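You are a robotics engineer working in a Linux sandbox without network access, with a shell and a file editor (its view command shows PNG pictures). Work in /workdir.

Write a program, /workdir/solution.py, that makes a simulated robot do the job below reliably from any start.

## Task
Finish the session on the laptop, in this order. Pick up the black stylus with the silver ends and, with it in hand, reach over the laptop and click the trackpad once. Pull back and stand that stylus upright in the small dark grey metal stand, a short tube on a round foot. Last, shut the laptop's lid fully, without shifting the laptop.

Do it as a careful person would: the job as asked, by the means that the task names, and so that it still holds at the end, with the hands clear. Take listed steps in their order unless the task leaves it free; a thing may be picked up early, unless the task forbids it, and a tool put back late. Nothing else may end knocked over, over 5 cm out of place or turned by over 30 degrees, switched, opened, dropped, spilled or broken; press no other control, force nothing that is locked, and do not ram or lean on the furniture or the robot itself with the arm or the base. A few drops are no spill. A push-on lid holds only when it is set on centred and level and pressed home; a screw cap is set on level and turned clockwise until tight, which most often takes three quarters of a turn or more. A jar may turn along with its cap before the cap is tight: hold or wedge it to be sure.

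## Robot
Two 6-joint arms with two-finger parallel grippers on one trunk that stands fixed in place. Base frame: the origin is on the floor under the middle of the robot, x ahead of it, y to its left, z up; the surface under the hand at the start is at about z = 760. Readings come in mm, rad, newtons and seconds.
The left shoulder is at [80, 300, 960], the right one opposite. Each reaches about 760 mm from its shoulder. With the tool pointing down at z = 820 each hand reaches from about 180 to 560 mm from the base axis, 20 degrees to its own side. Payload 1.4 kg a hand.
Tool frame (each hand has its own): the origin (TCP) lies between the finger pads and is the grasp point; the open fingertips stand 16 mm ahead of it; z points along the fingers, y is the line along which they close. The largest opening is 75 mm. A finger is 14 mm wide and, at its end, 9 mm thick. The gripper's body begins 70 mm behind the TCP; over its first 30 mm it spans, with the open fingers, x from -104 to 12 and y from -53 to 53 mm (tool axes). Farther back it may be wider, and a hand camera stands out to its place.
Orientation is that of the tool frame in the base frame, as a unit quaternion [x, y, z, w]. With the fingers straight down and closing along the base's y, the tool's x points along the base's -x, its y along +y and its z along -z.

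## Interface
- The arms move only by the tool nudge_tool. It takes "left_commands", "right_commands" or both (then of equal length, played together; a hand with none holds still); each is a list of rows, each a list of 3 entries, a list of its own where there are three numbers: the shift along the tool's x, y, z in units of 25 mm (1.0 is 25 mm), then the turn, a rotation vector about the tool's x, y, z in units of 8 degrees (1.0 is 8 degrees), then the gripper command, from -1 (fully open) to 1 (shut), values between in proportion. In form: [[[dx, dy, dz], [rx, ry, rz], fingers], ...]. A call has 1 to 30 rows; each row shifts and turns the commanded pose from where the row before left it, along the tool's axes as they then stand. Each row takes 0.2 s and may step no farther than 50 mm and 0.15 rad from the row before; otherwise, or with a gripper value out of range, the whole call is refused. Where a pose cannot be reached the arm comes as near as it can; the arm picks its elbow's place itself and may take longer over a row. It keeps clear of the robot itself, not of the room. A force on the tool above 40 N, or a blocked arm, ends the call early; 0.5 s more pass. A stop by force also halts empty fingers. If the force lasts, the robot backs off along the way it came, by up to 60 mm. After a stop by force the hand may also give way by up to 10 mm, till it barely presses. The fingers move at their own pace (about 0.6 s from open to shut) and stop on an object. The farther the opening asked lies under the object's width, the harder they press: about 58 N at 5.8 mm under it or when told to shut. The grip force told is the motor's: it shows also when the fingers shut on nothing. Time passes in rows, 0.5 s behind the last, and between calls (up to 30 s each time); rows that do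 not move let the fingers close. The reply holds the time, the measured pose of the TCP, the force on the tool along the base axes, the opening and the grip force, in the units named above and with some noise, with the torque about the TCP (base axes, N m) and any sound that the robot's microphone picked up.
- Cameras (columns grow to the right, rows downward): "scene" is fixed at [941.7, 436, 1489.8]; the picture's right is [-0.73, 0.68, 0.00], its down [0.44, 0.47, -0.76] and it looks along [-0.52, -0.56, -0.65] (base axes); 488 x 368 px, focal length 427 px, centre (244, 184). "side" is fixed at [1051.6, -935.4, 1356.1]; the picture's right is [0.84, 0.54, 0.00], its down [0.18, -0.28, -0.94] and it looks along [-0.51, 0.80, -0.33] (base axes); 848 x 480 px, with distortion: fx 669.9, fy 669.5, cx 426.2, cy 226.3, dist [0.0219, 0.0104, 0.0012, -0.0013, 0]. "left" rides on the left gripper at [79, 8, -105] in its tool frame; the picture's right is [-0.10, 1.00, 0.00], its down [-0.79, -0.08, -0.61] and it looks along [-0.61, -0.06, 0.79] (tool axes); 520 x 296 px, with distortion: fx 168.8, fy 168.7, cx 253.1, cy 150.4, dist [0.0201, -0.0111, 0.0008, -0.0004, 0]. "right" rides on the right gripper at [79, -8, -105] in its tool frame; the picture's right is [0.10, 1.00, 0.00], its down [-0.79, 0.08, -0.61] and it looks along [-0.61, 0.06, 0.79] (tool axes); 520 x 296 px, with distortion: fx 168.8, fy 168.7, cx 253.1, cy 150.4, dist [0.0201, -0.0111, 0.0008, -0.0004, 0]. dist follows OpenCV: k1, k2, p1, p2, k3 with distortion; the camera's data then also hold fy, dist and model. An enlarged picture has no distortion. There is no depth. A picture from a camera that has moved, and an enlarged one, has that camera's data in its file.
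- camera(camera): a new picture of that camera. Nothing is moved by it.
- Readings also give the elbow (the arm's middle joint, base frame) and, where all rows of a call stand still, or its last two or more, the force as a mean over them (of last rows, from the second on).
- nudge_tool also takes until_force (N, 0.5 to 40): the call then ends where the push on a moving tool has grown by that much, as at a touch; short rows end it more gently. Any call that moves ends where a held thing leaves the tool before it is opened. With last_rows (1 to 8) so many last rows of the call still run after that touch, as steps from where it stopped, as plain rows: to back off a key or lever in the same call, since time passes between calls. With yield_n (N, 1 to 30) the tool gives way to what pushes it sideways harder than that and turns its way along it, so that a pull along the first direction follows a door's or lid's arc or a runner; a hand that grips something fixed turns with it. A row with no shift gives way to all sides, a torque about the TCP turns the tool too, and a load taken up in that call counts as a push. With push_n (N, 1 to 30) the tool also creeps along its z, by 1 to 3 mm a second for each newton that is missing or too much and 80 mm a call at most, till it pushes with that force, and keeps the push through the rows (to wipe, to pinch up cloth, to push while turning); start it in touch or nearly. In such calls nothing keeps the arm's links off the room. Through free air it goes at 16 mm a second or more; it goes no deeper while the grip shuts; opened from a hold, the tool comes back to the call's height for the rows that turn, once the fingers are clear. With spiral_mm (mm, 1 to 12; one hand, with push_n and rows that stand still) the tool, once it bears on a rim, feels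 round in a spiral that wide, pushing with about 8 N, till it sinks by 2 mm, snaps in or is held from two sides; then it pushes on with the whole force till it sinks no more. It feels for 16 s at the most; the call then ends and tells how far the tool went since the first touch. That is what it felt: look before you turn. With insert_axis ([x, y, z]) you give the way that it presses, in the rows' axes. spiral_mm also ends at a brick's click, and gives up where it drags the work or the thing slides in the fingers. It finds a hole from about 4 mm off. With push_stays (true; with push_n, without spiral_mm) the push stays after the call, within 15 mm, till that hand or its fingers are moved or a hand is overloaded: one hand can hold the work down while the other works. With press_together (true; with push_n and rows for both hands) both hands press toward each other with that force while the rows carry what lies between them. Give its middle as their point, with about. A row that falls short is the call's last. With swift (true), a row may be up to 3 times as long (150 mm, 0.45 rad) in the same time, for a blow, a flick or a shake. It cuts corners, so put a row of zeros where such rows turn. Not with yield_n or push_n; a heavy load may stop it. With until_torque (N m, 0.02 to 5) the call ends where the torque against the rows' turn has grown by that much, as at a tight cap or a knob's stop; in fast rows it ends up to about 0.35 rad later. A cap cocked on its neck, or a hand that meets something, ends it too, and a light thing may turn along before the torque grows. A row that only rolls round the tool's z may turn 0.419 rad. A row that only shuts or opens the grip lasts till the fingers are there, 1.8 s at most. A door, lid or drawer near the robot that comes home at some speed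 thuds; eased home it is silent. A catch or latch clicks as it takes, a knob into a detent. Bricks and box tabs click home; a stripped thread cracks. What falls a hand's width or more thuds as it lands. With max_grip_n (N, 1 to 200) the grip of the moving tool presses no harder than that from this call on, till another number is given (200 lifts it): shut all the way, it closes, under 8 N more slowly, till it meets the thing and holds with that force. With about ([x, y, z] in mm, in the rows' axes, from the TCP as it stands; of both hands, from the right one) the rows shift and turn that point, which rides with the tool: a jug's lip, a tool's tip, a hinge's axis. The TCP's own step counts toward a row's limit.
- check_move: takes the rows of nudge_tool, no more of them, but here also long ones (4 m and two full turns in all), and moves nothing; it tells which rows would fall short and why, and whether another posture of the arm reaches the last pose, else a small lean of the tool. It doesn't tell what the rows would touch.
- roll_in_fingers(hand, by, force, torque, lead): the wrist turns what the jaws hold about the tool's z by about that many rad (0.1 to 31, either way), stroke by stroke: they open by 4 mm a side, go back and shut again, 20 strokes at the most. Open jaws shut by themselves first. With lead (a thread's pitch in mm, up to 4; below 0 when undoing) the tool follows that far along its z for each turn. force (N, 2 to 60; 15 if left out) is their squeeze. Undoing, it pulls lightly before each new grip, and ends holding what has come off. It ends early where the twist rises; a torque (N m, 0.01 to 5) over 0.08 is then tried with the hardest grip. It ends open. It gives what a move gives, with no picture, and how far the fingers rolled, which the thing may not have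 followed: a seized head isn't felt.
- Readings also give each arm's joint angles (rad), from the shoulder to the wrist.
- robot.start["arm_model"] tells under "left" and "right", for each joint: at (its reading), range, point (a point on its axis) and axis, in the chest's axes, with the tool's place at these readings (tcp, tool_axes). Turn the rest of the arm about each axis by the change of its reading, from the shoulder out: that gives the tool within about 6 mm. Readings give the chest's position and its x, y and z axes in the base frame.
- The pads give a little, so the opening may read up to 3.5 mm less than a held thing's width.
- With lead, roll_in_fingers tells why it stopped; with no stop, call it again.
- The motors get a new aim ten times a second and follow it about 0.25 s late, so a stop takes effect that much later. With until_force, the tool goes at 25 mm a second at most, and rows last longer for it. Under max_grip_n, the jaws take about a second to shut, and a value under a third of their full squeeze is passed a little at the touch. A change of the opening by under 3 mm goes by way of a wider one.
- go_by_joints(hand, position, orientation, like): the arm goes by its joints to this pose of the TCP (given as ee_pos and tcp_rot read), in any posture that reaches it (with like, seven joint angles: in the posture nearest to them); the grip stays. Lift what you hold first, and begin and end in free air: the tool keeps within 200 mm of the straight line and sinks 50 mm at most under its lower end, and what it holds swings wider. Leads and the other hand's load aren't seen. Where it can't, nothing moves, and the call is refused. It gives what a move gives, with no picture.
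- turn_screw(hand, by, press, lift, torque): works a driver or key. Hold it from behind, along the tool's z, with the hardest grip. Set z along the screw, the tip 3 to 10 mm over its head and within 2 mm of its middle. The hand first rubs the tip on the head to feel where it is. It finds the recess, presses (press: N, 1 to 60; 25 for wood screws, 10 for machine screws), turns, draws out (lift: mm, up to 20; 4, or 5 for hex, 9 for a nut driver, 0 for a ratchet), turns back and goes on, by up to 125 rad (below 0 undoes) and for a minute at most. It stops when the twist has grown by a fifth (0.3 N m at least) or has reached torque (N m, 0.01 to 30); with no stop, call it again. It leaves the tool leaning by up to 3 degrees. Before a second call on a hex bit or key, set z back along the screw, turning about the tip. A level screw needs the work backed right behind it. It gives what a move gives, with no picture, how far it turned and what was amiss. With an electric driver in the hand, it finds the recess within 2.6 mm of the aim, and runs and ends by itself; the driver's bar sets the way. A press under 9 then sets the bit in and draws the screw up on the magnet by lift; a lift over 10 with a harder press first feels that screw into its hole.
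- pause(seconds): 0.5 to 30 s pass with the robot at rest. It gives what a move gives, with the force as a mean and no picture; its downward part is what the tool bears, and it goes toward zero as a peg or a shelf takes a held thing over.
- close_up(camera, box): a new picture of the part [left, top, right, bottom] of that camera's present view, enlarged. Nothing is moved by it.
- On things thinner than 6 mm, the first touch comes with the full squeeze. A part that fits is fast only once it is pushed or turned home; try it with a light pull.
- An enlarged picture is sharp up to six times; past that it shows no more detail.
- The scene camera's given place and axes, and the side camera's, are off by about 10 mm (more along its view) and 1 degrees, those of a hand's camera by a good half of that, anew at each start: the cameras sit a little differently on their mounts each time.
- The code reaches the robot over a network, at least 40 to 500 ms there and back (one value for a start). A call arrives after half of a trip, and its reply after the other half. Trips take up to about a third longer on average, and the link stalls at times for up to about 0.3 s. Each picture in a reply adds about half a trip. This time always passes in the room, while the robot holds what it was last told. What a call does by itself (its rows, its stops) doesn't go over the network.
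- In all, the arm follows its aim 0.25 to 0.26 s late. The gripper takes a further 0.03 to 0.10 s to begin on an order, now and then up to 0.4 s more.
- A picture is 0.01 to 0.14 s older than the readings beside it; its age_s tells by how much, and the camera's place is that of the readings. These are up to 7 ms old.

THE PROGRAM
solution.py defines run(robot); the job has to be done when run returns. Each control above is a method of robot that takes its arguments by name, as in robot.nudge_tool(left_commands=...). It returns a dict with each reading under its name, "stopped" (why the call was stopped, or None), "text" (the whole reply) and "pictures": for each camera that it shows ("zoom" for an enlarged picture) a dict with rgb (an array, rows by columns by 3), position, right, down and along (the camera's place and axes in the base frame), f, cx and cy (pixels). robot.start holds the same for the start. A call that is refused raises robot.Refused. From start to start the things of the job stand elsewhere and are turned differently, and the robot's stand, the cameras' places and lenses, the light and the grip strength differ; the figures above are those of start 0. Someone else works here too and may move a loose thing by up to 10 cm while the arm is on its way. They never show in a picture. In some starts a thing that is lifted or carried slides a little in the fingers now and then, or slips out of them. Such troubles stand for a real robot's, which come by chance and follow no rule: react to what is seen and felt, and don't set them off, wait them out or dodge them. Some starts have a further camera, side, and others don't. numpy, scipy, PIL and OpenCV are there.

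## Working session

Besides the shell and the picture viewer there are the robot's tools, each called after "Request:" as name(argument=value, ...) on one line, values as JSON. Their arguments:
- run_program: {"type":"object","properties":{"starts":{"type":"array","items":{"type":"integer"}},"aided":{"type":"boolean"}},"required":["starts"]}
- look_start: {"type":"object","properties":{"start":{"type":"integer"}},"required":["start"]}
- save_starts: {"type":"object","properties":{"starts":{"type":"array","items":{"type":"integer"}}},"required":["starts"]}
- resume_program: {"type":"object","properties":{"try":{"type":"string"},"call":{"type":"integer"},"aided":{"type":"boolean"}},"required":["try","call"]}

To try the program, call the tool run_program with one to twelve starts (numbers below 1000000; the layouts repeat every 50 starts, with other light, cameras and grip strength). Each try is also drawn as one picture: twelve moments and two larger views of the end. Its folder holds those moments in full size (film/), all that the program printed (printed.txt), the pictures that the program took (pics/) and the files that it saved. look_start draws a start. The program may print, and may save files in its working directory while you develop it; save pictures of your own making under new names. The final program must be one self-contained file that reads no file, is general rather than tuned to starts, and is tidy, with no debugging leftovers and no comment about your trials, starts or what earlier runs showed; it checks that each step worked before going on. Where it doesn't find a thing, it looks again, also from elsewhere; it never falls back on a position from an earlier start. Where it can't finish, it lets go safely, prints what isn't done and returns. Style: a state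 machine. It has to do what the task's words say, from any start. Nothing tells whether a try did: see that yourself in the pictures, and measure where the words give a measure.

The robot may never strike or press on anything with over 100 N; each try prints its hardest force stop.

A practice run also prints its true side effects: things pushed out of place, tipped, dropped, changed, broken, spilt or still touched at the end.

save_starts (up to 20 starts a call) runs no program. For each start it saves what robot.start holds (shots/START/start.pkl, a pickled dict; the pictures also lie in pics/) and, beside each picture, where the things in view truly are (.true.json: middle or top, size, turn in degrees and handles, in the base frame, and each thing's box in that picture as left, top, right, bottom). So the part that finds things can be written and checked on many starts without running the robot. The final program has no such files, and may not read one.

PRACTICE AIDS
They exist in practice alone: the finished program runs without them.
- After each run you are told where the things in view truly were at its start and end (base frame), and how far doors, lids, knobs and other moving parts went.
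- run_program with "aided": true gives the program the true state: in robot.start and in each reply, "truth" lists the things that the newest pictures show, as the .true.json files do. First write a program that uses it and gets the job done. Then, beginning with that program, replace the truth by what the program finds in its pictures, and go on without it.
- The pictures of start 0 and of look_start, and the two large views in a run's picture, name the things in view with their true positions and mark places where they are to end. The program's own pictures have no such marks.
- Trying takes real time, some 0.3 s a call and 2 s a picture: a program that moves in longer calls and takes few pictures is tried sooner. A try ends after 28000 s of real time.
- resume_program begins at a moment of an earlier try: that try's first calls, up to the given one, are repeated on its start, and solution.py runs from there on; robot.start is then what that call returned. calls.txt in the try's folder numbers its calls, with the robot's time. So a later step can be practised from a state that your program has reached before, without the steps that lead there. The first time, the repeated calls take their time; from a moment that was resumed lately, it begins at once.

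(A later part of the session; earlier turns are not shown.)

```bash
cd /workdir; cat src/4_arm.py src/5_plan.py
```

```text
# ---------------------------------------------------------------- the arms

WRIST = np.array([-44.0, 0.0, -166.4])
SHOULDER_OFFSET, UPPER_ARM, FOREARM, WRIST_LINK, ELBOW_BEND = 20.0, 264.0, 252.2, 73.9, 0.24
JOINTS_LOW = np.array([-2.5, -1.53, 0.4, -1.536, -1.536, -2.06])
JOINTS_HIGH = np.array([2.5, 2.05, 3.05, 1.536, 1.536, 2.06])
JOINT_STIFFNESS = np.array([80, 80, 80, 10, 10, 10]) * 1000.0
JOINT_PLAY = np.array([0.015, 0.05, 0.035, 0.035, 0.03, 0.03])
FINGERTIP, WIDE_OPEN, RUN_UP = 16.0, 75.0, 36.0


class Setback(Exception):
    """A step did not work out; the state machine decides how to go on."""


def skeleton(joints, base):
    """The elbow, the fourth joint, the wrist's middle, the fifth joint's axis and the tool's pose."""
    out = heading(joints[0])
    side = np.array([-out[1], out[0], 0.0])

    def leaning(angle):
        return np.sin(angle) * out + np.cos(angle) * UP

    elbow = base + SHOULDER_OFFSET * out + UPPER_ARM * leaning(joints[1])
    fourth = elbow + FOREARM * leaning(joints[1] + joints[2] - ELBOW_BEND)
    link, fifth = leaning(joints[1:4].sum()), leaning(joints[1:4].sum() + np.pi / 2)
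    wrist = fourth + WRIST_LINK * link
    z = np.cos(joints[4]) * link + np.sin(joints[4]) * side
    y = np.cos(joints[4]) * side - np.sin(joints[4]) * link
    cos, sin = np.cos(joints[5]), np.sin(joints[5])
    axes = np.column_stack([cos * fifth + sin * y, cos * y - sin * fifth, z])
    return elbow, fourth, wrist, fifth, frame(axes, wrist - axes @ WRIST)


def tool_pose(joints, base):
    return skeleton(joints, base)[-1]


def solve_joints(pose, base):
    """Joint angles, elbow up, for this tool pose; out of reach, the elbow comes out straight."""
    wrist, x, z = apply(pose, WRIST) - base, pose[:3, 0], pose[:3, 2]
    out = heading(yaw_of(wrist))
    side = np.array([-out[1], out[0], 0.0])
    pitch, swing = np.arctan2(z @ out, z[2]) % (2 * np.pi), np.arcsin(np.clip(z @ side, -1, 1))
    link, fifth = np.sin(pitch) * out + np.cos(pitch) * UP, np.cos(pitch) * out - np.sin(pitch) * UP
    roll = np.arctan2(x @ (np.cos(swing) * side - np.sin(swing) * link), x @ fifth)
    fourth = wrist - WRIST_LINK * link - SHOULDER_OFFSET * out
    bend = np.arccos(np.clip((fourth @ fourth - UPPER_ARM ** 2 - FOREARM ** 2) / (2 * UPPER_ARM * FOREARM), -1, 1))
    shoulder = (np.arctan2(fourth @ out, fourth[2])
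                - np.arctan2(FOREARM * np.sin(bend), UPPER_ARM + FOREARM * np.cos(bend)))
    return np.array([yaw_of(wrist), shoulder, bend + ELBOW_BEND, pitch - shoulder - bend - ELBOW_BEND, swing, roll])


class Arm:
    """One arm with its gripper and camera. Its poses are corrected for the joints' offsets."""

    def __init__(self, robot, side):
        self.robot, self.side = robot, side
        points = np.array(robot.start["arm_model"][side]["point"]) + robot.start["chest position"]
        self.base = np.array([points[0, 0], points[0, 1], points[1, 2]])
        self.offsets = np.zeros(6)
        self.take(robot.start)
        self.aim = self.read_joints
        self.mount = inverse(self.pose) @ camera_pose(robot.start["pictures"][side])
        self.lens = robot.start["pictures"][side]
        self.grip = -1.0
        self.clicks = 0

    def take(self, reply):
        """Takes over this arm's readings from a reply."""
        turn, place, opening = (reply[f"{self.side}_{name}"] for name in ("tcp_rot", "ee_pos", "opening"))
        self.read_joints = self.solve(frame(Rotation.from_quat(turn).as_matrix(), place))
        self.opening = float(opening)
        self.force = np.array(reply[f"{self.side}_contact_force"], float)  # DEV

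    def ask(self, control, **arguments):
        try:
            return control(**arguments)
        except self.robot.Refused as refusal:
            raise Setback(f"the robot refused: {refusal}") from refusal

    @property
    def joints(self):
        return self.read_joints + self.offsets

    @property
    def pose(self):
        return tool_pose(self.joints, self.base)

    def solve(self, pose):
        return solve_joints(pose, self.base)

    def leeway(self, pose):
        """How far the joint nearest to its limit stays from it at this pose."""
        joints = self.solve(pose) - self.offsets
        return min(np.min(joints - JOINTS_LOW), np.min(JOINTS_HIGH - joints))

    # Motion. The joints are soft, so the aim (what they are told) differs from where they are.

    def follow(self, path, step, loaded=False):
        """Leads the aim through these joint vectors, by at most step mm a row.

        In free air the next move is reckoned from where the arm has got to. Under load it is
        reckoned from the aim, so that the push is known and can be taken back.
        """
        rows, aim = [], self.aim
        for joints in path:
            start, aim = aim, np.clip(joints - self.offsets, JOINTS_LOW - 0.05, JOINTS_HIGH)
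            for count in itertools.count(1):
                poses = [tool_pose(between, self.base) for between in np.linspace(start, aim, count + 1)]
                moves = [inverse(a) @ b for a, b in zip(poses, poses[1:])]
                if all(np.linalg.norm(move[:3, 3]) <= step and np.trace(move[:3, :3]) >= 1 + 2 * np.cos(0.12)
                       for move in moves):
                    break
            rows += [[(move[:3, 3] / 25).tolist(), (turn_of(move[:3, :3]) / (8 * DEGREE)).tolist(), self.grip]
                     for move in moves]
        for first in range(0, len(rows), 30):
            reply = self.ask(self.robot.nudge_tool, **{f"{self.side}_commands": rows[first:first + 30]})
            self.take(reply)
            self.aim = self.read_joints
            self.clicks += sum(line.count("click") for line in reply["text"].splitlines() if "heard" in line)
            if reply["stopped"]:
                raise Setback(reply["stopped"])
        if loaded:
            self.aim = aim

    def straight(self, target, step=15, loaded=False):
        start = self.pose
        shift, turn = target[:3, 3] - start[:3, 3], turn_of(target[:3, :3] @ start[:3, :3].T)
        count = int(max(np.linalg.norm(shift) / step, np.linalg.norm(turn) / 0.1)) + 1
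        poses = [frame(rotation(turn * part) @ start[:3, :3], start[:3, 3] + shift * part)
                 for part in np.arange(1, count + 1) / count]
        self.follow([self.solve(pose) for pose in poses], 1.5 * step, loaded)

    def settle(self, origin, target, point, within, tries=3):
        """Comes down from origin onto target until this point of the tool is that near its place.

        A joint sticks until its aim has crossed its play. So each try takes a run-up, and friction
        then holds all joints back just as it will in the downward move that follows.
        """
        goal = self.solve(target)
        back = self.solve(origin) - goal
        run_up = goal + np.copysign(np.maximum(np.abs(back), JOINT_PLAY), back)
        for _ in range(tries):
            shoulder_first = self.joints + np.minimum(run_up - self.joints, 0) * [0, 1, 0, 0, 0, 0]
            self.follow([shoulder_first, run_up, goal + 0.6 * back, goal + 0.3 * back, goal], 8)
            trace(None, "settle", apply(self.pose, point) - apply(target, point), (self.joints - goal) / DEGREE * 10)  # DEV
            if np.linalg.norm(apply(self.pose, point) - apply(target, point)) < within:
                break

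    def deflection(self, joints, point, force):
        """How far the aim must lie beyond these joint angles for a tool point to exert this force."""
        place = apply(tool_pose(joints, self.base), point)
        levers = np.array([apply(tool_pose(joints + 1e-4 * axis, self.base), point) - place for axis in np.eye(6)])
        return levers @ force / 1e-4 / JOINT_STIFFNESS

    def fingers(self, opening, loaded=False):
        self.grip = float(1 - 2 * opening / WIDE_OPEN)
        self.follow([self.aim + self.offsets] * 4, 1, loaded)

    # Seeing.

    def view_of(self, picture, mask=True):
        pose, half = self.pose, self.opening / 2
        view = View(picture, pose @ self.mount)
        if mask:
            for side in (1, -1):
                tip = corners((-6, 7), (side * (half - 1), side * (half + 6)), [FINGERTIP + 2])
                root = corners((-45, 12), (side * (half - 1), side * (half + 30)), [-48])
                view.hide(apply(pose, np.vstack([tip, root])))
            view.hide(apply(pose, corners((-104, 12), (-half - 40, half + 40), (-100, -48))))
        return view

    def look(self, points=None, mask=True):
        """A new picture: the whole view, or a close-up that takes in these points."""
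        if points is None:
            picture = self.ask(self.robot.camera, camera=self.side)["pictures"][self.side]
        else:
            whole = self.view_of(self.lens, mask=False)
            pixels = whole.project(points)
            low, high = np.clip(pixels.min(0), 0, whole.size), np.clip(pixels.max(0), 0, whole.size)
            half = whole.size / 2 * np.clip(np.max((high - low) / whole.size), 1 / 6, 0.98)
            middle = np.clip((low + high) / 2, half, whole.size - half)
            box = np.round(np.r_[middle - half, middle + half]).astype(int).tolist()
            picture = self.ask(self.robot.close_up, camera=self.side, box=box)["pictures"]["zoom"]
        return self.view_of(picture, mask)

    def calibrate_mount(self):
        """Finds how the camera sits on the hand from the open fingers; tells whether it did."""
        pose = self.pose
        view = self.look(apply(pose, corners([0], (-66, 66), (-35, 38))), mask=False)
        guesses = [shifted(pose, depth * unit(pose[:3, 3] - view.eye)) for depth in (-12, 0, 12)]
        fit = max((Fit(view, fingers_outline, slide_onto(view, fingers_outline, guess, 18, gap=2.0),
                       [7, 7, 7, 0.01, 0.01, 0.01], (5, 4, 3, 2, 1, 0.7)) for guess in guesses),
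                  key=lambda fit: fit.support)
        if fit.good(0.7, 0.7):
            self.mount = inverse(fit.pose) @ view.pose
        trace(None, "mount", fit.support, fit.seen, self.mount[:3, 3])  # DEV
        return fit.good(0.7, 0.7)

    def calibrate_joints(self, sightings):
        """Finds the joints' offsets that make the laptop lie level and in one place in all sightings.

        A sighting is the joint readings and the laptop's pose in the camera. Returns its true pose.
        """
        def misses(x):
            errors = [inverse(on_table(*x[6:])) @ tool_pose(joints + x[:6], self.base) @ self.mount @ seen
                      for joints, seen in sightings]
            return np.concatenate([x[:6] / [0.001, 0.01, 0.01, 0.05, 0.05, 0.05]]
                                  + [np.r_[error[:3, 3] / 4, turn_of(error[:3, :3]) / 0.008] for error in errors])

        rough = tool_pose(sightings[0][0], self.base) @ self.mount @ sightings[0][1]
        x = least_squares(misses, np.r_[np.zeros(6), rough[:2, 3], yaw_of(rough[:3, 0])],
                          x_scale=[0.01] * 6 + [5, 5, 0.01]).x
        self.offsets = x[:6]
        return on_table(*x[6:])


# ---------------------------------------------------------------- planning

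DECK_BOX = ((DECK_FRONT, -LAPTOP_HALF_WIDTH, -20), (12, LAPTOP_HALF_WIDTH, 13))
LID_BOX = ((-LID_LENGTH, -LAPTOP_HALF_WIDTH, 3), (0, LAPTOP_HALF_WIDTH, LID_BACK))
# The stylus is pinched PINCH ahead of the TCP and GRIP_PLACE from its tip. For the work the
# fingers lean toward the tip, so that the camera clears the table when the stylus is upright.
PINCH, GRIP_PLACE, WORK_LEAN, PICK_OPENING = 15.0, 64.0, 23 * DEGREE, 34.0
HOOK_OVERLAP, HOOK_SIDEWAYS = 38.0, -70.0


def box_distance(points, low, high):
    return np.linalg.norm(points - np.clip(points, low, high), axis=-1)


class Desk:
    """Where the things are believed to be; None stands for not known."""

    def __init__(self):
        self.laptop = self.stand = self.stylus = None
        self.opened = LID_OPEN
        self.stand_top = STAND_HEIGHT

    @property
    def lid(self):
        return self.laptop @ lid_frame(self.opened)

    def distance(self, points):
        """How far each point is from the laptop and the stand."""
        gaps = [np.full(len(points), np.inf)]
        if self.laptop is not None:
            gaps += [box_distance(apply(inverse(self.laptop), points), *DECK_BOX),
                     box_distance(apply(inverse(self.lid), points), *LID_BOX)]
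        if self.stand is not None:
            x, y, z = apply(inverse(self.stand), points).T
            section = np.column_stack([np.hypot(x, y), z])
            gaps += [box_distance(section, (0, -20), size) for size in ((FOOT_RADIUS, 12), (12, self.stand_top))]
        return np.min(gaps, axis=0)


def clearance(arm, desk, joints, opening):
    """The least gap between the arm, taken as a set of balls, and what is on the desk."""
    elbow, fourth, wrist, fifth, pose = skeleton(joints, arm.base)
    fingers = [(x, side * (opening / 2 + y), z, radius)
               for x, y, z, radius in ((0, 3, 10, 7), (-1, 5, -4, 9), (-8, 9, -22, 12), (-20, 14, -44, 18))
               for side in (1, -1)]
    body = [(x, y, -80, 22) for x in (-84, -46, -8) for y in (-34, 0, 34)]
    hand = np.array(fingers + body + [(82, 0, -110, 22), (35, 0, -125, 20), (-44, 0, -125, 36)])
    links = [wrist - 35 * fifth, wrist + 35 * fifth] + [fourth + part * (elbow - fourth) for part in (0, 0.3, 0.6)]
    centres = np.vstack([apply(pose, hand[:, :3]), links])
    radii = np.r_[hand[:, 3], np.full(len(links), 38)]
    over_table = (centres[:, 2] - TABLE - radii)[len(fingers):]
    return min(np.min(desk.distance(centres) - radii), over_table.min())


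def comfort(arm, desk, poses, opening):
    """From 1 where the arm has ample room at all of these poses, down to 0 where it has none."""
    leeway = min(arm.leeway(pose) for pose in poses) / 0.25
    if leeway <= 0:
        return 0.0
    return min(1.0, leeway, *(clearance(arm, desk, arm.solve(pose), opening) / 18 for pose in poses))


def easiest(options, rate, floor=0.25):
    """Of (cost, option) pairs, the option whose rating less its cost is best; None if none will do."""
    best, best_score = None, -np.inf
    for cost, option in sorted(options, key=lambda pair: pair[0]):
        if 1 - cost <= best_score:
            break
        rating = rate(option)
        if rating > floor and rating - cost > best_score:
            best, best_score = option, rating - cost
    return best


def rest_pose(arm):
    """The hand drawn back and up on its own side."""
    side = np.sign(arm.base[1])
    return frame(pointing(0.1 * side, 65 * DEGREE), arm.base + [260, 40 * side, 70])


def route(arm, desk, target, load=()):
    """Joint vectors that lead to target clear of the desk; load lists points held in the tool."""
    def room(joints):
        gap = clearance(arm, desk, joints, arm.opening)
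        points = apply(tool_pose(joints, arm.base), np.vstack([FINGERTIP * UP, *load]))
        return min(gap, desk.distance(points).min() - 5, points[:, 2].min() - TABLE)

    start, goal = arm.joints, arm.solve(target)
    rise, drop = (arm.solve(shifted(pose, 70 * UP)) for pose in (arm.pose, target))
    rest = arm.solve(rest_pose(arm))
    needed = min(30, room(start), room(goal)) - 4
    for way in ([], [drop], [rise, drop], [rest], [rise, rest, drop]):
        stops = [start, *way, goal]
        if all(room(a + (b - a) * part) > needed for a, b in zip(stops, stops[1:]) for part in np.linspace(0, 1, 16)):
            return stops[1:]
    raise Setback("there is no clear way")


def hold(facing, lean, roll=0.0, place=GRIP_PLACE):
    """The tool's pose in the lying stylus's frame; facing 1 has the camera on the tip's side."""
    axes = np.array([[0, 0, -1], [0, -facing, 0], [-facing, 0, 0]]) @ rotation([roll, 0, 0]) @ rotation([0, lean, 0])
    return frame(axes, place * UP - PINCH * axes[:, 2])


WORK_HOLDS = [(abs(more) / 15, hold(1, WORK_LEAN + more * DEGREE)) for more in (0, -2, 3)]
FETCH_HOLDS = [(abs(lean) / 120 + abs(roll) / 25 + abs(place - 62) / 80, hold(facing, lean * DEGREE, roll * DEGREE, place))
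               for facing in (1, -1) for lean in (22, 12, 0, -12, -24, -34, -42)
               for roll in (0, 10, -10, 18, -18) for place in (62, 40)]


def above(grasp, height):
    """The pose from which the hand comes down to a grasp."""
    way = UP - grasp[:3, 2] if grasp[2, 0] < 0 else UP
    return shifted(grasp, height * way / way[2])


def grasp_comfort(arm, desk, stylus, tool):
    grasp = stylus @ tool
    return comfort(arm, desk, [grasp, above(grasp, 30), above(grasp, 65)], PICK_OPENING)


def choose_hold(arm, desk, holds):
    return easiest(holds, lambda tool: grasp_comfort(arm, desk, desk.stylus, tool))


def choose_spot(arm, desk, tool):
    """Where to lay the stylus, held as tool says, so that it can be taken up for the work."""
    def rate(stylus):
        room = desk.distance(apply(stylus, np.outer((0, 0.5, 1), STYLUS_LENGTH * UP))).min() / 60
        for option in (WORK_HOLDS[0][1], tool):
            room = min(room, grasp_comfort(arm, desk, stylus, option)) if room > 0 else 0
        return room

    places = apply(desk.laptop, grid((DECK_FRONT - 45, -60), (LAPTOP_HALF_WIDTH + 70, LAPTOP_HALF_WIDTH + 280), 35, 0))
    places[:, 2] = TABLE + STYLUS_RADIUS
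    options = [(np.linalg.norm(place - middle_of(desk.stylus)) / 2000
                + abs((yaw - yaw_of(place - arm.base) + np.pi) % (2 * np.pi) - np.pi) / 20, lying_stylus(place, yaw))
               for place in places for yaw in np.arange(-180, 180, 15) * DEGREE]
    return easiest(options, rate)


def upright(held, tip, yaw):
    """The tool's pose that has the held stylus upright with its tip at this point."""
    axes = pointing(yaw, WORK_LEAN)
    axes = turn_onto(axes @ held[:3, 2], UP) @ axes
    return frame(axes, tip - axes @ held[:3, 3])


def choose_heading(arm, desk, held, tip, rise):
    """From which side the hand best brings the upright stylus's tip down to this point."""
    straight_out = yaw_of(tip - arm.base)
    options = [(abs(turn) / 100, straight_out + turn * DEGREE) for turn in range(-40, 41, 8)]
    return easiest(options, lambda yaw: comfort(arm, desk, [upright(held, tip + height * UP, yaw)
                                                            for height in (0, rise / 2, rise)], 2 * STYLUS_RADIUS), 0.15)


def stand_viewpoints(arm, desk):
    """Poses from which the camera looks past the open fingers at the stand and what stands in it."""
    middle = apply(desk.stand, 60 * UP)
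    for pitch, turn in ((55, 0), (45, -20), (45, 20), (30, 0)):
        axes = pointing(yaw_of(middle - arm.base) + turn * DEGREE, pitch * DEGREE)
        pose = frame(axes, middle - axes @ (15, 0, 135))
        if comfort(arm, desk, [pose], WIDE_OPEN) > 0.4:
            yield pose


def hook(arm, desk, opened, lift=0.0):
    """The tool's pose, as steep as the arm can reach, with the shut fingers laid over the lid's edge."""
    lid = desk.laptop @ lid_frame(opened)
    edge, inward = apply(lid, (-LID_LENGTH, HOOK_SIDEWAYS, LID_BACK)), lid[:3, 0]
    for pitch in np.arange(70, 10, -1.5) * DEGREE:
        axes = pointing((yaw_of(edge - arm.base) + yaw_of(desk.laptop[:3, 0])) / 2, pitch)
        tip = edge + lift * UP + (HOOK_OVERLAP * axes[:, 2] if pitch < opened
                                  else (HOOK_OVERLAP + 15 * (pitch - opened)) * inward)
        pose = frame(axes, tip - axes @ (5, 0, FINGERTIP))
        if arm.solve(pose)[2] > 0.7 and arm.leeway(pose) > 0.15:
            return pose
    raise Setback("the lid's edge is out of reach")
```

```bash
cd /workdir; cat src/6_job.py
```

```text
# ---------------------------------------------------------------- the job

# Left-hand viewpoints over the table as (TCP, yaw, pitch in degrees); the right hand's are mirrored.
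VIEWPOINTS = [((330, 230, 1020), -0.35, 50), ((340, 230, 1000), -0.3, 82), ((400, 360, 1010), -0.3, 66),
              ((300, 110, 1010), -0.1, 66), ((290, 330, 1010), 0.1, 88), ((300, 40, 1030), -0.4, 80)]
CLICK_FORCES, LID_DRAG, LID_PRESS = (0.0, 4.5, 6.5), 1.0, 6.0
HOVER, DEPTH = 8.0, 35.0
VISITS = 8


def viewpoints(arm):
    side = np.sign(arm.base[1])
    return [frame(pointing(side * yaw, pitch * DEGREE), np.array(place) * [1, side, 1])
            for place, yaw, pitch in VIEWPOINTS]


def stylus_box(stylus, margin, last=STYLUS_LENGTH, first=0.0):
    return apply(stylus, corners((-margin, margin), (-margin, margin), (first - margin, last + margin)))


def stand_box(stand, margin):
    reach = (-FOOT_RADIUS - margin, FOOT_RADIUS + margin)
    return apply(stand, corners(reach, reach, (0, STAND_HEIGHT + margin)))


class Job:
    """The state machine. Each state does one step, checks it, and returns the next state."""

    def __init__(self, robot):
        self.left, self.right = Arm(robot, "left"), Arm(robot, "right")
        self.desk = Desk()
        self.held = None  # the stylus's pose in the left tool
        self.fit_for_work = False
        self.setbacks = 0  # since the stylus was last picked up
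        self.clicked = self.stowed = self.lid_located = self.latched = self.shut = False

    def run(self):
        state, visits = self.prepare, Counter()
        while state is not None and visits[state] < VISITS:
            visits[state] += 1
            trace(self, "STATE", state.__name__)  # DEV
            try:
                state = state()
            except Setback as setback:
                print(f"{state.__name__}: {setback}")
                state = self.recover
        self.finish()

    def next_step(self):
        """The state that follows from what is done and what is known."""
        if self.desk.laptop is None:
            return self.locate_laptop
        if self.stowed:
            return self.shut_lid if self.lid_located else self.locate_lid
        if self.desk.stand is None or (self.held is None and self.desk.stylus is None):
            return self.search
        if self.held is None:
            return self.pick_up
        if not self.fit_for_work:
            return self.lay_down
        return self.stow if self.clicked else self.click

    # States.

    def prepare(self):
        for arm in (self.right, self.left):
            if not arm.calibrate_mount():
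                self.travel(arm, rest_pose(arm))
                arm.calibrate_mount()
            arm.fingers(0)
        self.travel(self.right, rest_pose(self.right))
        return self.next_step()

    def locate_laptop(self):
        self.survey_laptop(self.left)
        return self.next_step()

    def search(self):
        """Looks over the table from one viewpoint after another for what is missing."""
        arm, desk = self.left, self.desk
        places = grid((200, 830), (-300, 600), 2.5, TABLE)
        places = places[desk.distance(places) > 5]
        poses = viewpoints(arm)
        for pose in sorted(poses[:2], key=lambda pose: np.linalg.norm(pose - arm.pose)) + poses[2:]:
            self.travel(arm, pose)
            view = self.look()
            for guess in stand_guesses(view, places) if desk.stand is None else []:
                desk.stand = desk.stand if desk.stand is not None else self.sight_stand(guess, 10)
            for guess in stylus_guesses(view, places) if self.held is None and desk.stylus is None else []:
                desk.stylus = desk.stylus if desk.stylus is not None else self.sight_stylus(guess, 10)
            if self.next_step() != self.search:
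                return self.next_step()
        raise Setback("the stylus or its stand is not to be seen")

    def pick_up(self):
        """Takes the stylus for the work if the arm can, else in whatever way it can be fetched."""
        arm, desk = self.left, self.desk
        tool = choose_hold(arm, desk, WORK_HOLDS)
        self.fit_for_work = tool is not None
        if tool is None:
            tool = choose_hold(arm, desk, FETCH_HOLDS)
        if tool is None:
            desk.stylus = None
            raise Setback("the stylus lies out of reach")
        planned = desk.stylus
        for height, opening, slack, move in ((65, 60, 22, self.travel), (28, PICK_OPENING, 10, Arm.straight)):
            arm.fingers(opening)
            move(arm, above(desk.stylus @ tool, height))
            desk.stylus = self.sight_stylus(desk.stylus, slack)
            if desk.stylus is None:
                raise Setback("the stylus is not where it was")
            if np.abs(stylus_box(desk.stylus, 0) - stylus_box(planned, 0)).max() > 25:
                return self.pick_up
        grasp = desk.stylus @ tool
        self.touch_down(grasp)
        arm.fingers(0)
        self.held, self.setbacks = inverse(tool), 0
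        self.check_grip()
        arm.straight(above(grasp, 65))
        self.check_grip()
        if self.fit_for_work:
            self.measure_held()
        return self.next_step()

    def lay_down(self):
        """Lays the stylus where it can be taken up with the hold that the work needs."""
        arm, desk = self.left, self.desk
        tool = inverse(self.held)
        spot = choose_spot(arm, desk, tool)
        if spot is None:
            raise Setback("there is no free spot for the stylus")
        self.travel(arm, above(spot @ tool, 50))
        self.check_grip()
        self.touch_down(spot @ tool)
        self.held, desk.stylus = None, spot
        arm.fingers(PICK_OPENING)
        arm.straight(above(spot @ tool, 70))
        return self.next_step()

    def click(self):
        """Brings the upright stylus over the trackpad and pushes until the click is heard."""
        arm, desk = self.left, self.desk
        pad = apply(desk.laptop, TRACKPAD)
        yaw = self.heading_for(pad, 55)
        self.travel(arm, upright(self.held, pad + 50 * UP, yaw))
        self.measure_held()
        fit = fit_laptop(self.look(), desk.laptop, desk.opened, 0.01)
        if fit is None:
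            arm.straight(shifted(arm.pose, 60 * UP))
            return self.locate_laptop
        trace(self, "laptop", fit.pose, fit.support)  # DEV
        pad, tip, clicks = apply(fit.pose, TRACKPAD), self.held[:3, 3], arm.clicks
        over, touching = upright(self.held, pad + 18 * UP, yaw), arm.solve(upright(self.held, pad, yaw))
        try:
            arm.settle(shifted(over, RUN_UP * UP), over, tip, 3)
            trace(self, "tip", pad)  # DEV
            # One slow, steady push, for a quick touch can bounce and click twice.
            for force in CLICK_FORCES:
                if arm.clicks == clicks:
                    arm.follow([touching + arm.deflection(touching, tip, -force * UP)], 1.5, loaded=True)
                    trace(self, "press", force)  # DEV
        finally:
            self.clicked = arm.clicks > clicks
        arm.follow([touching, arm.solve(over)], 6)
        arm.straight(shifted(arm.pose, 50 * UP))
        if not self.clicked:
            raise Setback("no click was heard")
        return self.next_step()

    def stow(self):
        """Brings the tip over the stand's mouth by eye, lowers the stylus in and lets go."""
        arm, desk = self.left, self.desk
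        yaw = self.approach_stand()
        self.hover(yaw)
        trace(self, "scene", yaw)  # DEV
        self.lower_in(yaw)
        self.held = desk.stylus = None
        arm.fingers(PICK_OPENING)
        arm.straight(shifted(arm.pose, 30 * UP - 60 * heading(yaw)))
        return self.check_standing

    def check_standing(self):
        arm, desk = self.left, self.desk
        desk.stand_top = STAND_FLOOR + STYLUS_LENGTH
        arm.fingers(WIDE_OPEN)
        for pose in stand_viewpoints(arm, desk):
            self.travel(arm, pose)
            if stands_in(self.look(np.vstack([stand_box(desk.stand, 8), stylus_box(desk.stand, 16)])), desk.stand):
                self.stowed = True
                self.travel(arm, rest_pose(arm))
                return self.next_step()
        self.travel(arm, rest_pose(arm))
        desk.stand, desk.stand_top = None, STAND_HEIGHT
        arm.fingers(0)
        raise Setback("the stylus is not seen standing in the stand")

    def locate_lid(self):
        self.survey_laptop(self.right)
        self.lid_located = True
        return self.shut_lid

    def shut_lid(self):
        """Hooks the fingers over the lid's edge, draws it down along its arc and presses it home."""
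        arm, desk, tip = self.right, self.desk, FINGERTIP * UP
        start = hook(arm, desk, desk.opened + 0.03, 60)
        self.travel(arm, shifted(start, 20 * UP - 130 * heading(yaw_of(start[:3, 2]))))
        arm.straight(start)
        arm.settle(hook(arm, desk, desk.opened + 0.03, RUN_UP), hook(arm, desk, desk.opened + 0.03), tip, 5, 2)
        trace(self, "lid")  # DEV
        drag, glide = [], []
        for opened in np.linspace(desk.opened, 0, 25):
            pose, closing = hook(arm, desk, opened), -(desk.laptop @ lid_frame(opened))[:3, 2]
            joints = arm.solve(pose)
            if pose[:3, 2] @ closing < 0:
                # The fingers lie flatter than the lid: they bear down on its edge and drag it.
                joints += arm.deflection(joints, tip, LID_DRAG * pose[:3, 0] / max(pose[:3, 0] @ closing, 0.4))
            (drag if pose[:3, 2] @ closing < 0.1 else glide).append(joints)
        arm.follow(drag, 8)
        trace(self, "lid", np.linspace(desk.opened, 0, 25)[len(drag) - 1] / DEGREE, arm.pose[:3, 3] - tool_pose(drag[-1], arm.base)[:3, 3])  # DEV
        for part in np.array_split(glide[:-2], 4):
            arm.follow(part, 8)
            trace(self, "lid", arm.pose[:3, 3] - tool_pose(part[-1], arm.base)[:3, 3])  # DEV
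        clicks = arm.clicks
        arm.follow(glide[-2:] + [joints + arm.deflection(joints, tip, -LID_PRESS * UP)], 3, loaded=True)
        trace(self, "lid", 0, arm.pose[:3, 3] - pose[:3, 3])  # DEV
        self.latched |= arm.clicks > clicks
        arm.follow([joints], 6)
        arm.straight(shifted(arm.pose, 100 * UP))
        return self.check_lid

    def check_lid(self):
        """The lid counts as shut if it is seen lying flat; where it isn't seen, if its catch was heard."""
        arm, desk = self.right, self.desk
        arm.follow([arm.solve(rest_pose(arm))], 25)
        self.shut = self.latched
        for pose in viewpoints(arm)[:3]:
            self.travel(arm, pose)
            view = arm.look(apply(desk.laptop, 1.15 * corners(*zip(*DECK_BOX))))
            fit = Fit(view, lid_outline, desk.laptop, [4, 4, 3, 0.006, 0.006, 0.01, 0.1], (16, 10, 6, 4, 3))
            trace(self, "laptop", fit.pose, fit.support, fit.seen, fit.extra / DEGREE, (fit.pose - desk.laptop)[:3, 3])  # DEV
            if fit.good(0.7, 0.6):
                self.shut = fit.extra < (5 if self.latched else 1) * DEGREE
                break
        return None if self.shut else self.shut_lid

    def recover(self):
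        """Lifts the working hand off whatever it met and sees whether it still holds the stylus.

        A hold with which things go wrong twice is given up for a fresh one.
        """
        arm, desk = self.right if self.stowed else self.left, self.desk
        self.setbacks += 1
        self.fit_for_work &= self.setbacks < 2
        if self.held is not None and not self.gripping():
            tip = apply(arm.pose, self.held[:3, 3])
            self.held = desk.stylus = None
            if self.clicked and desk.stand is not None and np.linalg.norm((tip - desk.stand[:3, 3])[:2]) < 15:
                arm.fingers(PICK_OPENING)
                arm.straight(shifted(arm.pose, 40 * UP - 60 * heading(yaw_of(arm.pose[:3, 2]))))
                return self.check_standing
        if arm.pose[2, 3] < TABLE + 200:
            arm.straight(shifted(arm.pose, 70 * UP))
        return self.next_step()

    def finish(self):
        """Lays down what is still held, takes the hands clear and tells what is left undone."""
        steps = [self.lay_down] if self.held is not None else []
        steps += [lambda arm=arm: self.travel(arm, rest_pose(arm)) for arm in (self.left, self.right)]
        for step in steps:
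            try:
                step()
            except Setback as setback:
                print(f"finish: {setback}")
        undone = [text for text, done in (("the trackpad is not clicked", self.clicked),
                                          ("the stylus is not in its stand", self.stowed),
                                          ("the lid is not shut", self.shut)) if not done]
        print("Not done: " + "; ".join(undone) if undone else "Done.")

    # Moves.

    def travel(self, arm, target):
        load = [self.held[:3, 3], apply(self.held, STYLUS_LENGTH * UP)] if arm is self.left and self.held is not None else []
        arm.follow(route(arm, self.desk, target, load), 25)

    def touch_down(self, grasp):
        """Lowers the left hand to a grasp, where its fingertips just meet the table."""
        arm = self.left
        arm.settle(above(grasp, 12 + RUN_UP), above(grasp, 12), PINCH * UP, 2.0)
        height = np.inf
        for aim in range(3, -22, -3):
            arm.follow([arm.solve(above(grasp, aim) if aim > 0 else shifted(grasp, aim * UP))], 2.5, loaded=True)
            before, height = height, arm.pose[2, 3] - grasp[2, 3]
            trace(self, "down", aim, arm.pose[:3, 3] - grasp[:3, 3])  # DEV
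            if height - aim > 7 and before - height < 1.2:
                break

    def heading_for(self, tip, rise):
        yaw = choose_heading(self.left, self.desk, self.held, tip, rise)
        if yaw is None:
            self.fit_for_work = False
            raise Setback("the stylus cannot be brought there as it is held")
        return yaw

    def over_mouth(self, height, yaw):
        return upright(self.held, apply(self.desk.stand, (STAND_HEIGHT + height) * UP), yaw)

    def tip_miss(self, height):
        """Where the held stylus's tip is, from the point at this height over the stand's mouth."""
        return apply(self.left.pose, self.held[:3, 3]) - apply(self.desk.stand, (STAND_HEIGHT + height) * UP)

    def approach_stand(self):
        """Comes near the stand with the stylus upright and sights it; returns the hand's heading."""
        arm, desk = self.left, self.desk
        yaw = self.heading_for(apply(desk.stand, STAND_FLOOR * UP), 92)
        options = [(abs(back - 90) / 200, shifted(self.over_mouth(40, yaw), rotation(yaw * UP) @ (-back, aside, 0)))
                   for back in (90, 60) for aside in (38, -38)]
        self.travel(arm, easiest(options, lambda pose: comfort(arm, desk, [pose], arm.opening), -np.inf))
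        self.measure_held()
        desk.stand = self.sight_stand(desk.stand, 22)
        if desk.stand is None:
            raise Setback("the stand is not where it was")
        return yaw

    def hover(self, yaw):
        """Looks and corrects until the tip rests just over the middle of the mouth."""
        arm, desk = self.left, self.desk
        arm.straight(self.over_mouth(40, yaw))
        for height, within, slack in [(16, 4, 12), (HOVER, 1.5, 8)] + [(HOVER, 1.5, 4)] * 4:
            arm.settle(self.over_mouth(height + RUN_UP, yaw), self.over_mouth(height, yaw), self.held[:3, 3], within)
            self.measure_held()
            if not self.sight_mouth(slack) and height == HOVER:
                desk.stand = None
                raise Setback("the stand is not where it was")
            miss = self.tip_miss(HOVER)
            trace(self, "miss", miss)  # DEV
            if np.hypot(*miss[:2]) < 2.0 and abs(miss[2]) < 4:
                return
        raise Setback("the tip does not come to rest over the mouth")

    def lower_in(self, yaw):
        """Lowers the stylus into the stand in short steps, steering the tip back to the axis after each.

        The aim is never far below the tip. So where the barrel's shoulder catches on the rim, it
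        only rests there until it has been steered clear.
        """
        arm, miss, trim, height, stalls = self.left, self.tip_miss(0), np.zeros(3), HOVER, 0
        while miss[2] > -DEPTH:
            before, height = miss[2], min(height, miss[2] - 5 - stalls / 2)
            arm.follow([arm.solve(shifted(self.over_mouth(height, yaw), trim))], 2, loaded=True)
            self.check_grip()
            if self.tip_miss(before)[2] > -1.2:
                stalls += 1
                if stalls > 8:
                    raise Setback("the stylus does not go in")
                self.sight_mouth(3)
            miss = self.tip_miss(0)
            trim -= 0.6 * miss * [1, 1, 0]
            trace(self, "lag", miss, stalls)  # DEV

    # Checks and measurements.

    def gripping(self):
        return 4.0 < self.left.opening < 14.0

    def check_grip(self):
        if not self.gripping():
            raise Setback("the stylus is not between the fingers")

    def look(self, points=None):
        """A view of the left camera in which the held stylus counts as being in the way."""
        view = self.left.look(points)
        if self.held is not None:
            view.hide(stylus_box(self.left.pose @ self.held, STYLUS_RADIUS + 1.5))
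        return view

    def survey_laptop(self, arm):
        """Sights the laptop from two viewpoints, which also calibrates that arm's joints."""
        sightings = []
        for pose in viewpoints(arm):
            self.travel(arm, pose)
            fit = find_laptop(arm.look())
            if fit:
                lid = apply(fit.pose @ lid_frame(fit.extra), corners(*zip(*LID_BOX)))
                view = arm.look(np.vstack([lid, apply(fit.pose, corners(*zip(*DECK_BOX)))]))
                fit = fit_laptop(view, fit.pose, fit.extra, 0.05, (6, 4, 2.5, 1.5))
            if fit:
                trace(self, "laptop", fit.pose, fit.support, fit.seen, fit.extra / DEGREE)  # DEV
                sightings.append((arm.read_joints, inverse(view.pose) @ fit.pose))
                self.desk.laptop, self.desk.opened = arm.calibrate_joints(sightings), fit.extra
                trace(self, "laptop", self.desk.laptop, arm.offsets / DEGREE)  # DEV
            if len(sightings) == 2:
                break
        if not sightings:
            raise Setback("the laptop is not to be seen")

    def sight_stylus(self, guess, slack):
        fit = fit_lying_stylus(self.look(stylus_box(guess, slack + 10)), guess, slack)
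        trace(self, "stylus", fit and fit.pose, fit and fit.support)  # DEV
        return fit and lying_stylus(middle_of(fit.pose), yaw_of(fit.pose[:3, 2]))

    def sight_stand(self, guess, slack):
        fit = fit_stand(self.look(stand_box(guess, slack)), guess, slack)
        trace(self, "stand", fit and fit.pose, fit and fit.support)  # DEV
        return fit and levelled_stand(fit.pose)

    def sight_mouth(self, slack):
        """Corrects the stand's pose from a close look at its mouth; tells whether that was seen."""
        guess = self.desk.stand
        view = self.look(apply(guess, corners((-16, 16), (-16, 16), (STAND_HEIGHT - 18, STAND_HEIGHT + 6))))
        fit = Fit(view, stand_outline, slide_onto(view, stand_outline, guess, slack, gap=0.8),
                  [5, 5, 5, 0.02, 0.02, 1e-4], (2, 1.5, 1, 0.7, 0.5), pivot=STAND_HEIGHT * UP)
        trace(self, "stand", fit.pose, fit.support, fit.seen)  # DEV
        if fit.good(0.65, 0.22):
            self.desk.stand = levelled_stand(fit.pose)
        return fit.good(0.65, 0.22)

    def measure_held(self):
        """Measures how the stylus sits in the fingers, for it may have slid."""
        self.check_grip()
        arm = self.left
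        for slack, turns in ((9, [0.0]), (28, np.arange(-9, 10, 3) * DEGREE)):
            front = arm.look(stylus_box(arm.pose @ self.held, slack, 45))
            guess = slide_onto(front, held_outline, arm.pose @ self.held, slack, turns)
            rear = arm.look(stylus_box(guess, 10, BARREL[1], BARREL[1]), mask=False)
            fit = Fit(front, held_outline, guess, [3, 3, 6, 0.03, 0.15, 1e-4, 0.3], (5, 3, 2, 1.2, 0.8, 0.5),
                      0.15, GRIP_PLACE * UP, [rear])
            trace(self, "held", inverse(arm.pose) @ fit.pose, fit.support, fit.seen, fit.extra)  # DEV
            if fit.good(0.6, 0.6):
                self.held = inverse(arm.pose) @ fit.pose
                return
        self.fit_for_work = False
        raise Setback("the stylus is not seen in the fingers")


def run(robot):
    Job(robot).run()
```

```bash
cd /workdir; cat src/9_dev.py; cat build.sh sum.sh tr.sh; cat dev/held2.py; cat dev/edit.py; ls runs | tail -20
```

```text
# ---- development tracing
import pickle, traceback, time
TRUTH = {}
class Tap:
    def __init__(s, robot):
        s.r, s.start, s.Refused, s.n, s.log, s.job = robot, robot.start, robot.Refused, 0, [], None
        s.state = ''; s.moves = []; s.reads = []; s.out = open('trace.txt', 'w'); s.eat(robot.start)
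    def eat(s, r):
        s.last = r if 'clock' in r else s.last
        for t in r.get('truth', []):
            if 'key' not in t['name']: TRUTH.setdefault(t['name'], {}).update(t)
    def __getattr__(s, name):
        def call(**k):
            r = getattr(s.r, name)(**k); s.n += 1; s.eat(r)
            extra = [l for l in r['text'].split('\n') if not l.startswith(('left', 'right', 'chest', 'clock', 'truth', 'stop'))]
            if name == 'nudge_tool' and (extra or r['stopped']): s.say('   TEXT', r['stopped'], ' | '.join(extra)[:300])
            if name == 'nudge_tool' and s.job is not None:
                s.reads.append(dict(n=s.n, state=s.state, held=s.job.held, offsets=s.job.left.offsets, stylus=[t for t in r.get('truth', []) if t['name'] == 'stylus'], **{k: v for k, v in r.items() if k.startswith(('left', 'right', 'clock'))}))
            if name in ('camera', 'close_up'):
                j = s.job; a = j.right if k['camera'] == 'right' else j.left
                s.log.append(dict(n=s.n, cam=k['camera'], pic=list(r['pictures'].values())[0], state=getattr(s, 'state', ''),
                    T=a.pose, mount=a.mount, open=a.opening, held=j.held, desk=dict(vars(j.desk)), offsets=a.offsets, joints=a.joints,
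                    truth={k: dict(v) for k, v in TRUTH.items()}))
            return r
        return call
    def say(s, *a):
        def f(v):
            if isinstance(v, np.ndarray): return '[' + ' '.join('%.1f' % x for x in v.ravel()) + ']'
            return '%.2f' % v if isinstance(v, (float, np.floating)) else str(v)
        print(s.n, 'p%d' % (len(s.log) - 1), *map(f, a), file=s.out, flush=True)
def true_stylus():
    t = TRUTH.get('stylus')
    if not t: return np.zeros(3), UP
    tl, yw = t['tilt'] * DEGREE, t['yaw'] * DEGREE
    return np.array(t['centre'], float), np.cos(tl) * heading(yw) + np.sin(tl) * UP
def trace(job, tag, *v):
    job = TAP.job; L, R, say = job.left, job.right, TAP.say
    c, ax = true_stylus(); sd = TRUTH.get('stylus stand', {}); top = np.array([*sd.get('top', sd.get('centre', [0, 0]))[:2], 810.])
    if tag == 'STATE': TAP.state = v[0]; say('==', v[0], 't=%.0f' % TAP.last.get('clock', 0))
    elif tag == 'laptop' and v[0] is not None:
        p = TRUTH.get('laptop lid', {}).get('pivot', [0, 0, 0]); say(tag, 'err', v[0][:3, 3] - [p[0], p[1], 760], 'rot', turn_of(v[0][:3, :3]) / DEGREE, *v[1:])
    elif tag == 'stylus' and v[0] is not None:
        say(tag, middle_of(v[0]), 'err', middle_of(v[0]) - c, 'yaw', (yaw_of(v[0][:3, 2]) - yaw_of(ax)) / DEGREE, 'tilt', np.arcsin(v[0][2, 2]) / DEGREE, *v[1:])
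    elif tag == 'stand' and v[0] is not None:
        say(tag, 'err', apply(v[0], 50 * UP) - top, 'rot', turn_of(v[0][:3, :3]) / DEGREE, *v[1:])
    elif tag == 'held':
        h = v[0]; w = L.pose @ h
        say(tag, 'tip', h[:3, 3], 'pinch', h[2, 3] - h[0, 3] / h[0, 2] * h[2, 2], -h[0, 3] / h[0, 2], 'lean', np.arctan2(-h[2, 2], -h[0, 2]) / DEGREE, 'err', middle_of(w) - c, 'open', L.opening, *v[1:])
    elif tag in ('tip', 'press'):
        say(tag, *v, 'tip', apply(L.pose, job.held[:3, 3]), 'true', c - 61 * ax, 'F', L.force, 'pad', TRUTH.get('trackpad', {}).get('now'), 'dq', (L.aim - L.read_joints) / DEGREE)
    elif tag in ('miss', 'lag'):
        say(tag, *v, 'true', c - 61 * ax - top, 'st', top[:2])
    elif tag == 'lid':
        t = TRUTH.get('laptop lid', {}); say(tag, *v, 'at', R.pose[:3, 3], 'F', R.force, 'true', t.get('now'), t.get('pivot'))
    elif tag == 'moved': TAP.moves.append(v)
    elif tag == 'scene':
        for cam in ('scene', 'side'):
            if cam not in TAP.start['pictures']: continue
            w = View(TAP.start['pictures'][cam]); half = w.size / 12 * (1.3 if cam == 'scene' else 1); u = np.clip(w.project(top + 5 * UP), half, w.size - half)
            view = View(TAP.close_up(camera=cam, box=np.round(np.r_[u - half, u + half]).astype(int).tolist())['pictures']['zoom'])
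            g = on_table(*top[:2]); f = Fit(view, stand_outline, slide_onto(view, stand_outline, g, 45), [8, 8, 8, .005, .005, 1e-4], (3, 2, 1.5, 1, .7), pivot=UP * 50)
            exp = shifted(L.pose @ job.held, apply(f.pose, 50 * UP) - apply(job.desk.stand, 50 * UP))
            h = Fit(view, lambda e, b: held_outline(e, b)[:-7], exp, [4, 4, 4, .03, .03, 1e-4], (5, 3, 2, 1.2, .8), 0.1, pivot=15 * UP)
            right = unit(np.cross(top - view.eye, UP)); d = (h.pose[:3, 3] - exp[:3, 3]) @ right; c = right @ heading(v[0])
            say('cross', cam, 'depth err %.2f' % (-d / c), 'cos %.2f' % c, f.support, h.support)
    elif tag == 'down': say(tag, *v, 'F', L.force, 'z', L.pose[2, 3])
    else: say(tag, *v)
def run(robot):
    global TAP
    TAP = Tap(robot)
    try:
        TAP.job = Job(TAP); TAP.job.run()
    except Exception:
        print(traceback.format_exc()[-900:])
    finally:
        for l in TAP.log: l['pic'] = dict(l['pic'])
        pickle.dump(TAP.moves, open('moves.pkl', 'wb')); pickle.dump(TAP.reads, open('reads.pkl', 'wb'))
        pickle.dump(TAP.log, open('log.pkl', 'wb'))
#!/bin/bash
cd /workdir
if [ "$1" = dev ]; then cat src/[1-6]_*.py src/9_dev.py > solution.py; else cat src/[1-6]_*.py | grep -v '# DEV' > solution.py; fi
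(cat src/[1-6]_*.py; echo "def trace(*a): pass") > dev/lib.py
python3 -m py_compile solution.py && wc -l solution.py
#!/bin/bash
# sum.sh RUNPREFIX : one short report per start
for d in /workdir/runs/$1*; do t=$d/trace.txt
echo "$(basename $d): $(grep '==' $t | awk '{printf "%s ", $4}' | sed 's/prepare locate_laptop //; s/check_standing locate_lid shut_lid check_lid/../')"
echo "   pinch/place/lean $(grep ' held' $t | awk '{printf "%.1f/%.0f/%.0f ", $9,$10,$12}') cross $(grep cross $t | awk '{printf "%s(%s) ", $7, $11}')"
echo "   in $(grep ' lag ' $t | tr -d '[]' | awk '{printf "%.1f,%.1f@%.0f%s ", $4,$5,$6,($7>p?"!":""); p=$7}') stand $(grep -E ' (lag|miss) ' $t | sed 's/.* st //' | uniq | tr -d '\n')"
grep TEXT $t | grep -v 'None heard: click$' | cut -c1-150 | head -5
done
#!/bin/bash
# tr.sh [n-th last run] [grep pattern]
d=$(ls -d /workdir/runs/* | tail -${1:-1} | head -1); echo $d; grep -E "${2:-.}" $d/trace.txt | cut -c1-200 | head -${3:-90}
import sys
from held_view import *
import lib
np.set_printoptions(precision=2,suppress=True,linewidth=200)
def pairs(r):
    L=pickle.load(open(r+'/log.pkl','rb'))
    idx=[int(l.split()[1][1:]) for l in open(r+'/trace.txt') if l.split()[2]=='held']
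    return L,idx
def views(L,i):
    a=dict(L[i-1],held=None);b=dict(L[i],held=None);return viewof(a),viewof(b,False)
def desc(h): return 'tip %s pinch %.1f place %.1f lean %.1f'%(h[:3,3],h[2,3]-h[0,3]/h[0,2]*h[2,2],-h[0,3]/h[0,2],np.degrees(np.arctan2(-h[2,2],-h[0,2])))
def drawv(fit,view,k):
    _,seen,found,normals,miss,strength=fit.dev;n=len(seen)//2;s=slice(k*n,(k+1)*n)
    class F: dev=(view,seen[s],found[s],normals[s],miss[s],strength[s])
    return draw(F,1.4)
if __name__=='__main__':
    ims=[]
    for r,k in(('021_start14',-1),('021_start13',-1)):
        L,idx=pairs('/workdir/runs/'+r);i=idx[k];front,rear=views(L,i);T=L[i]['T']
        g=slide_onto(front,held_outline,T@L[i]['held'],9)
        f=Fit(front,held_outline,g,[3,3,6,.03,.15,1e-4,.3],(5,3,2,1.2,.8,.5),.15,GRIP_PLACE*UP,[rear])
        print(r,desc(inverse(T)@f.pose),f.extra,f.support,L[i]['mount'][:3,3],front.focal,rear.focal,L[i]['open'])
        _,seen,found,normals,miss,strength=f.dev;print(miss[seen]);print(L[i]['pic']['along'],L[i-1]['pic']['along'])
        ims+=[cv2.resize(drawv(f,front,0),(728,414)),cv2.resize(drawv(f,rear,1),(728,414))]
    save('a.png',tiles(ims,2))
def sub(path, old, new):
    path='/workdir/src/'+{'G':'1_geometry','V':'2_vision','T':'3_things','A':'4_arm','P':'5_plan','J':'6_job','D':'9_dev'}[path]+'.py'
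    s=open(path).read(); assert s.count(old)==1, (path, s.count(old), old); open(path,'w').write(s.replace(old,new))
def between(path, start, end, new):
    p='/workdir/src/'+{'G':'1_geometry','V':'2_vision','T':'3_things','A':'4_arm','P':'5_plan','J':'6_job','D':'9_dev'}[path]+'.py'
    s=open(p).read(); assert s.count(start)==1,(s.count(start),start); i=s.index(start); j=s.index(end,i) if end else len(s); open(p,'w').write(s[:i]+new+s[j:])
014_start5
014_start6
015_start10
015_start11
015_start13
015_start14
015_start15
015_start7
015_start8
015_start9
016_start14
017_start14
018_start14
019_start11
019_start8
020_start14
020_start6
021_start13
021_start14
021_start15
```

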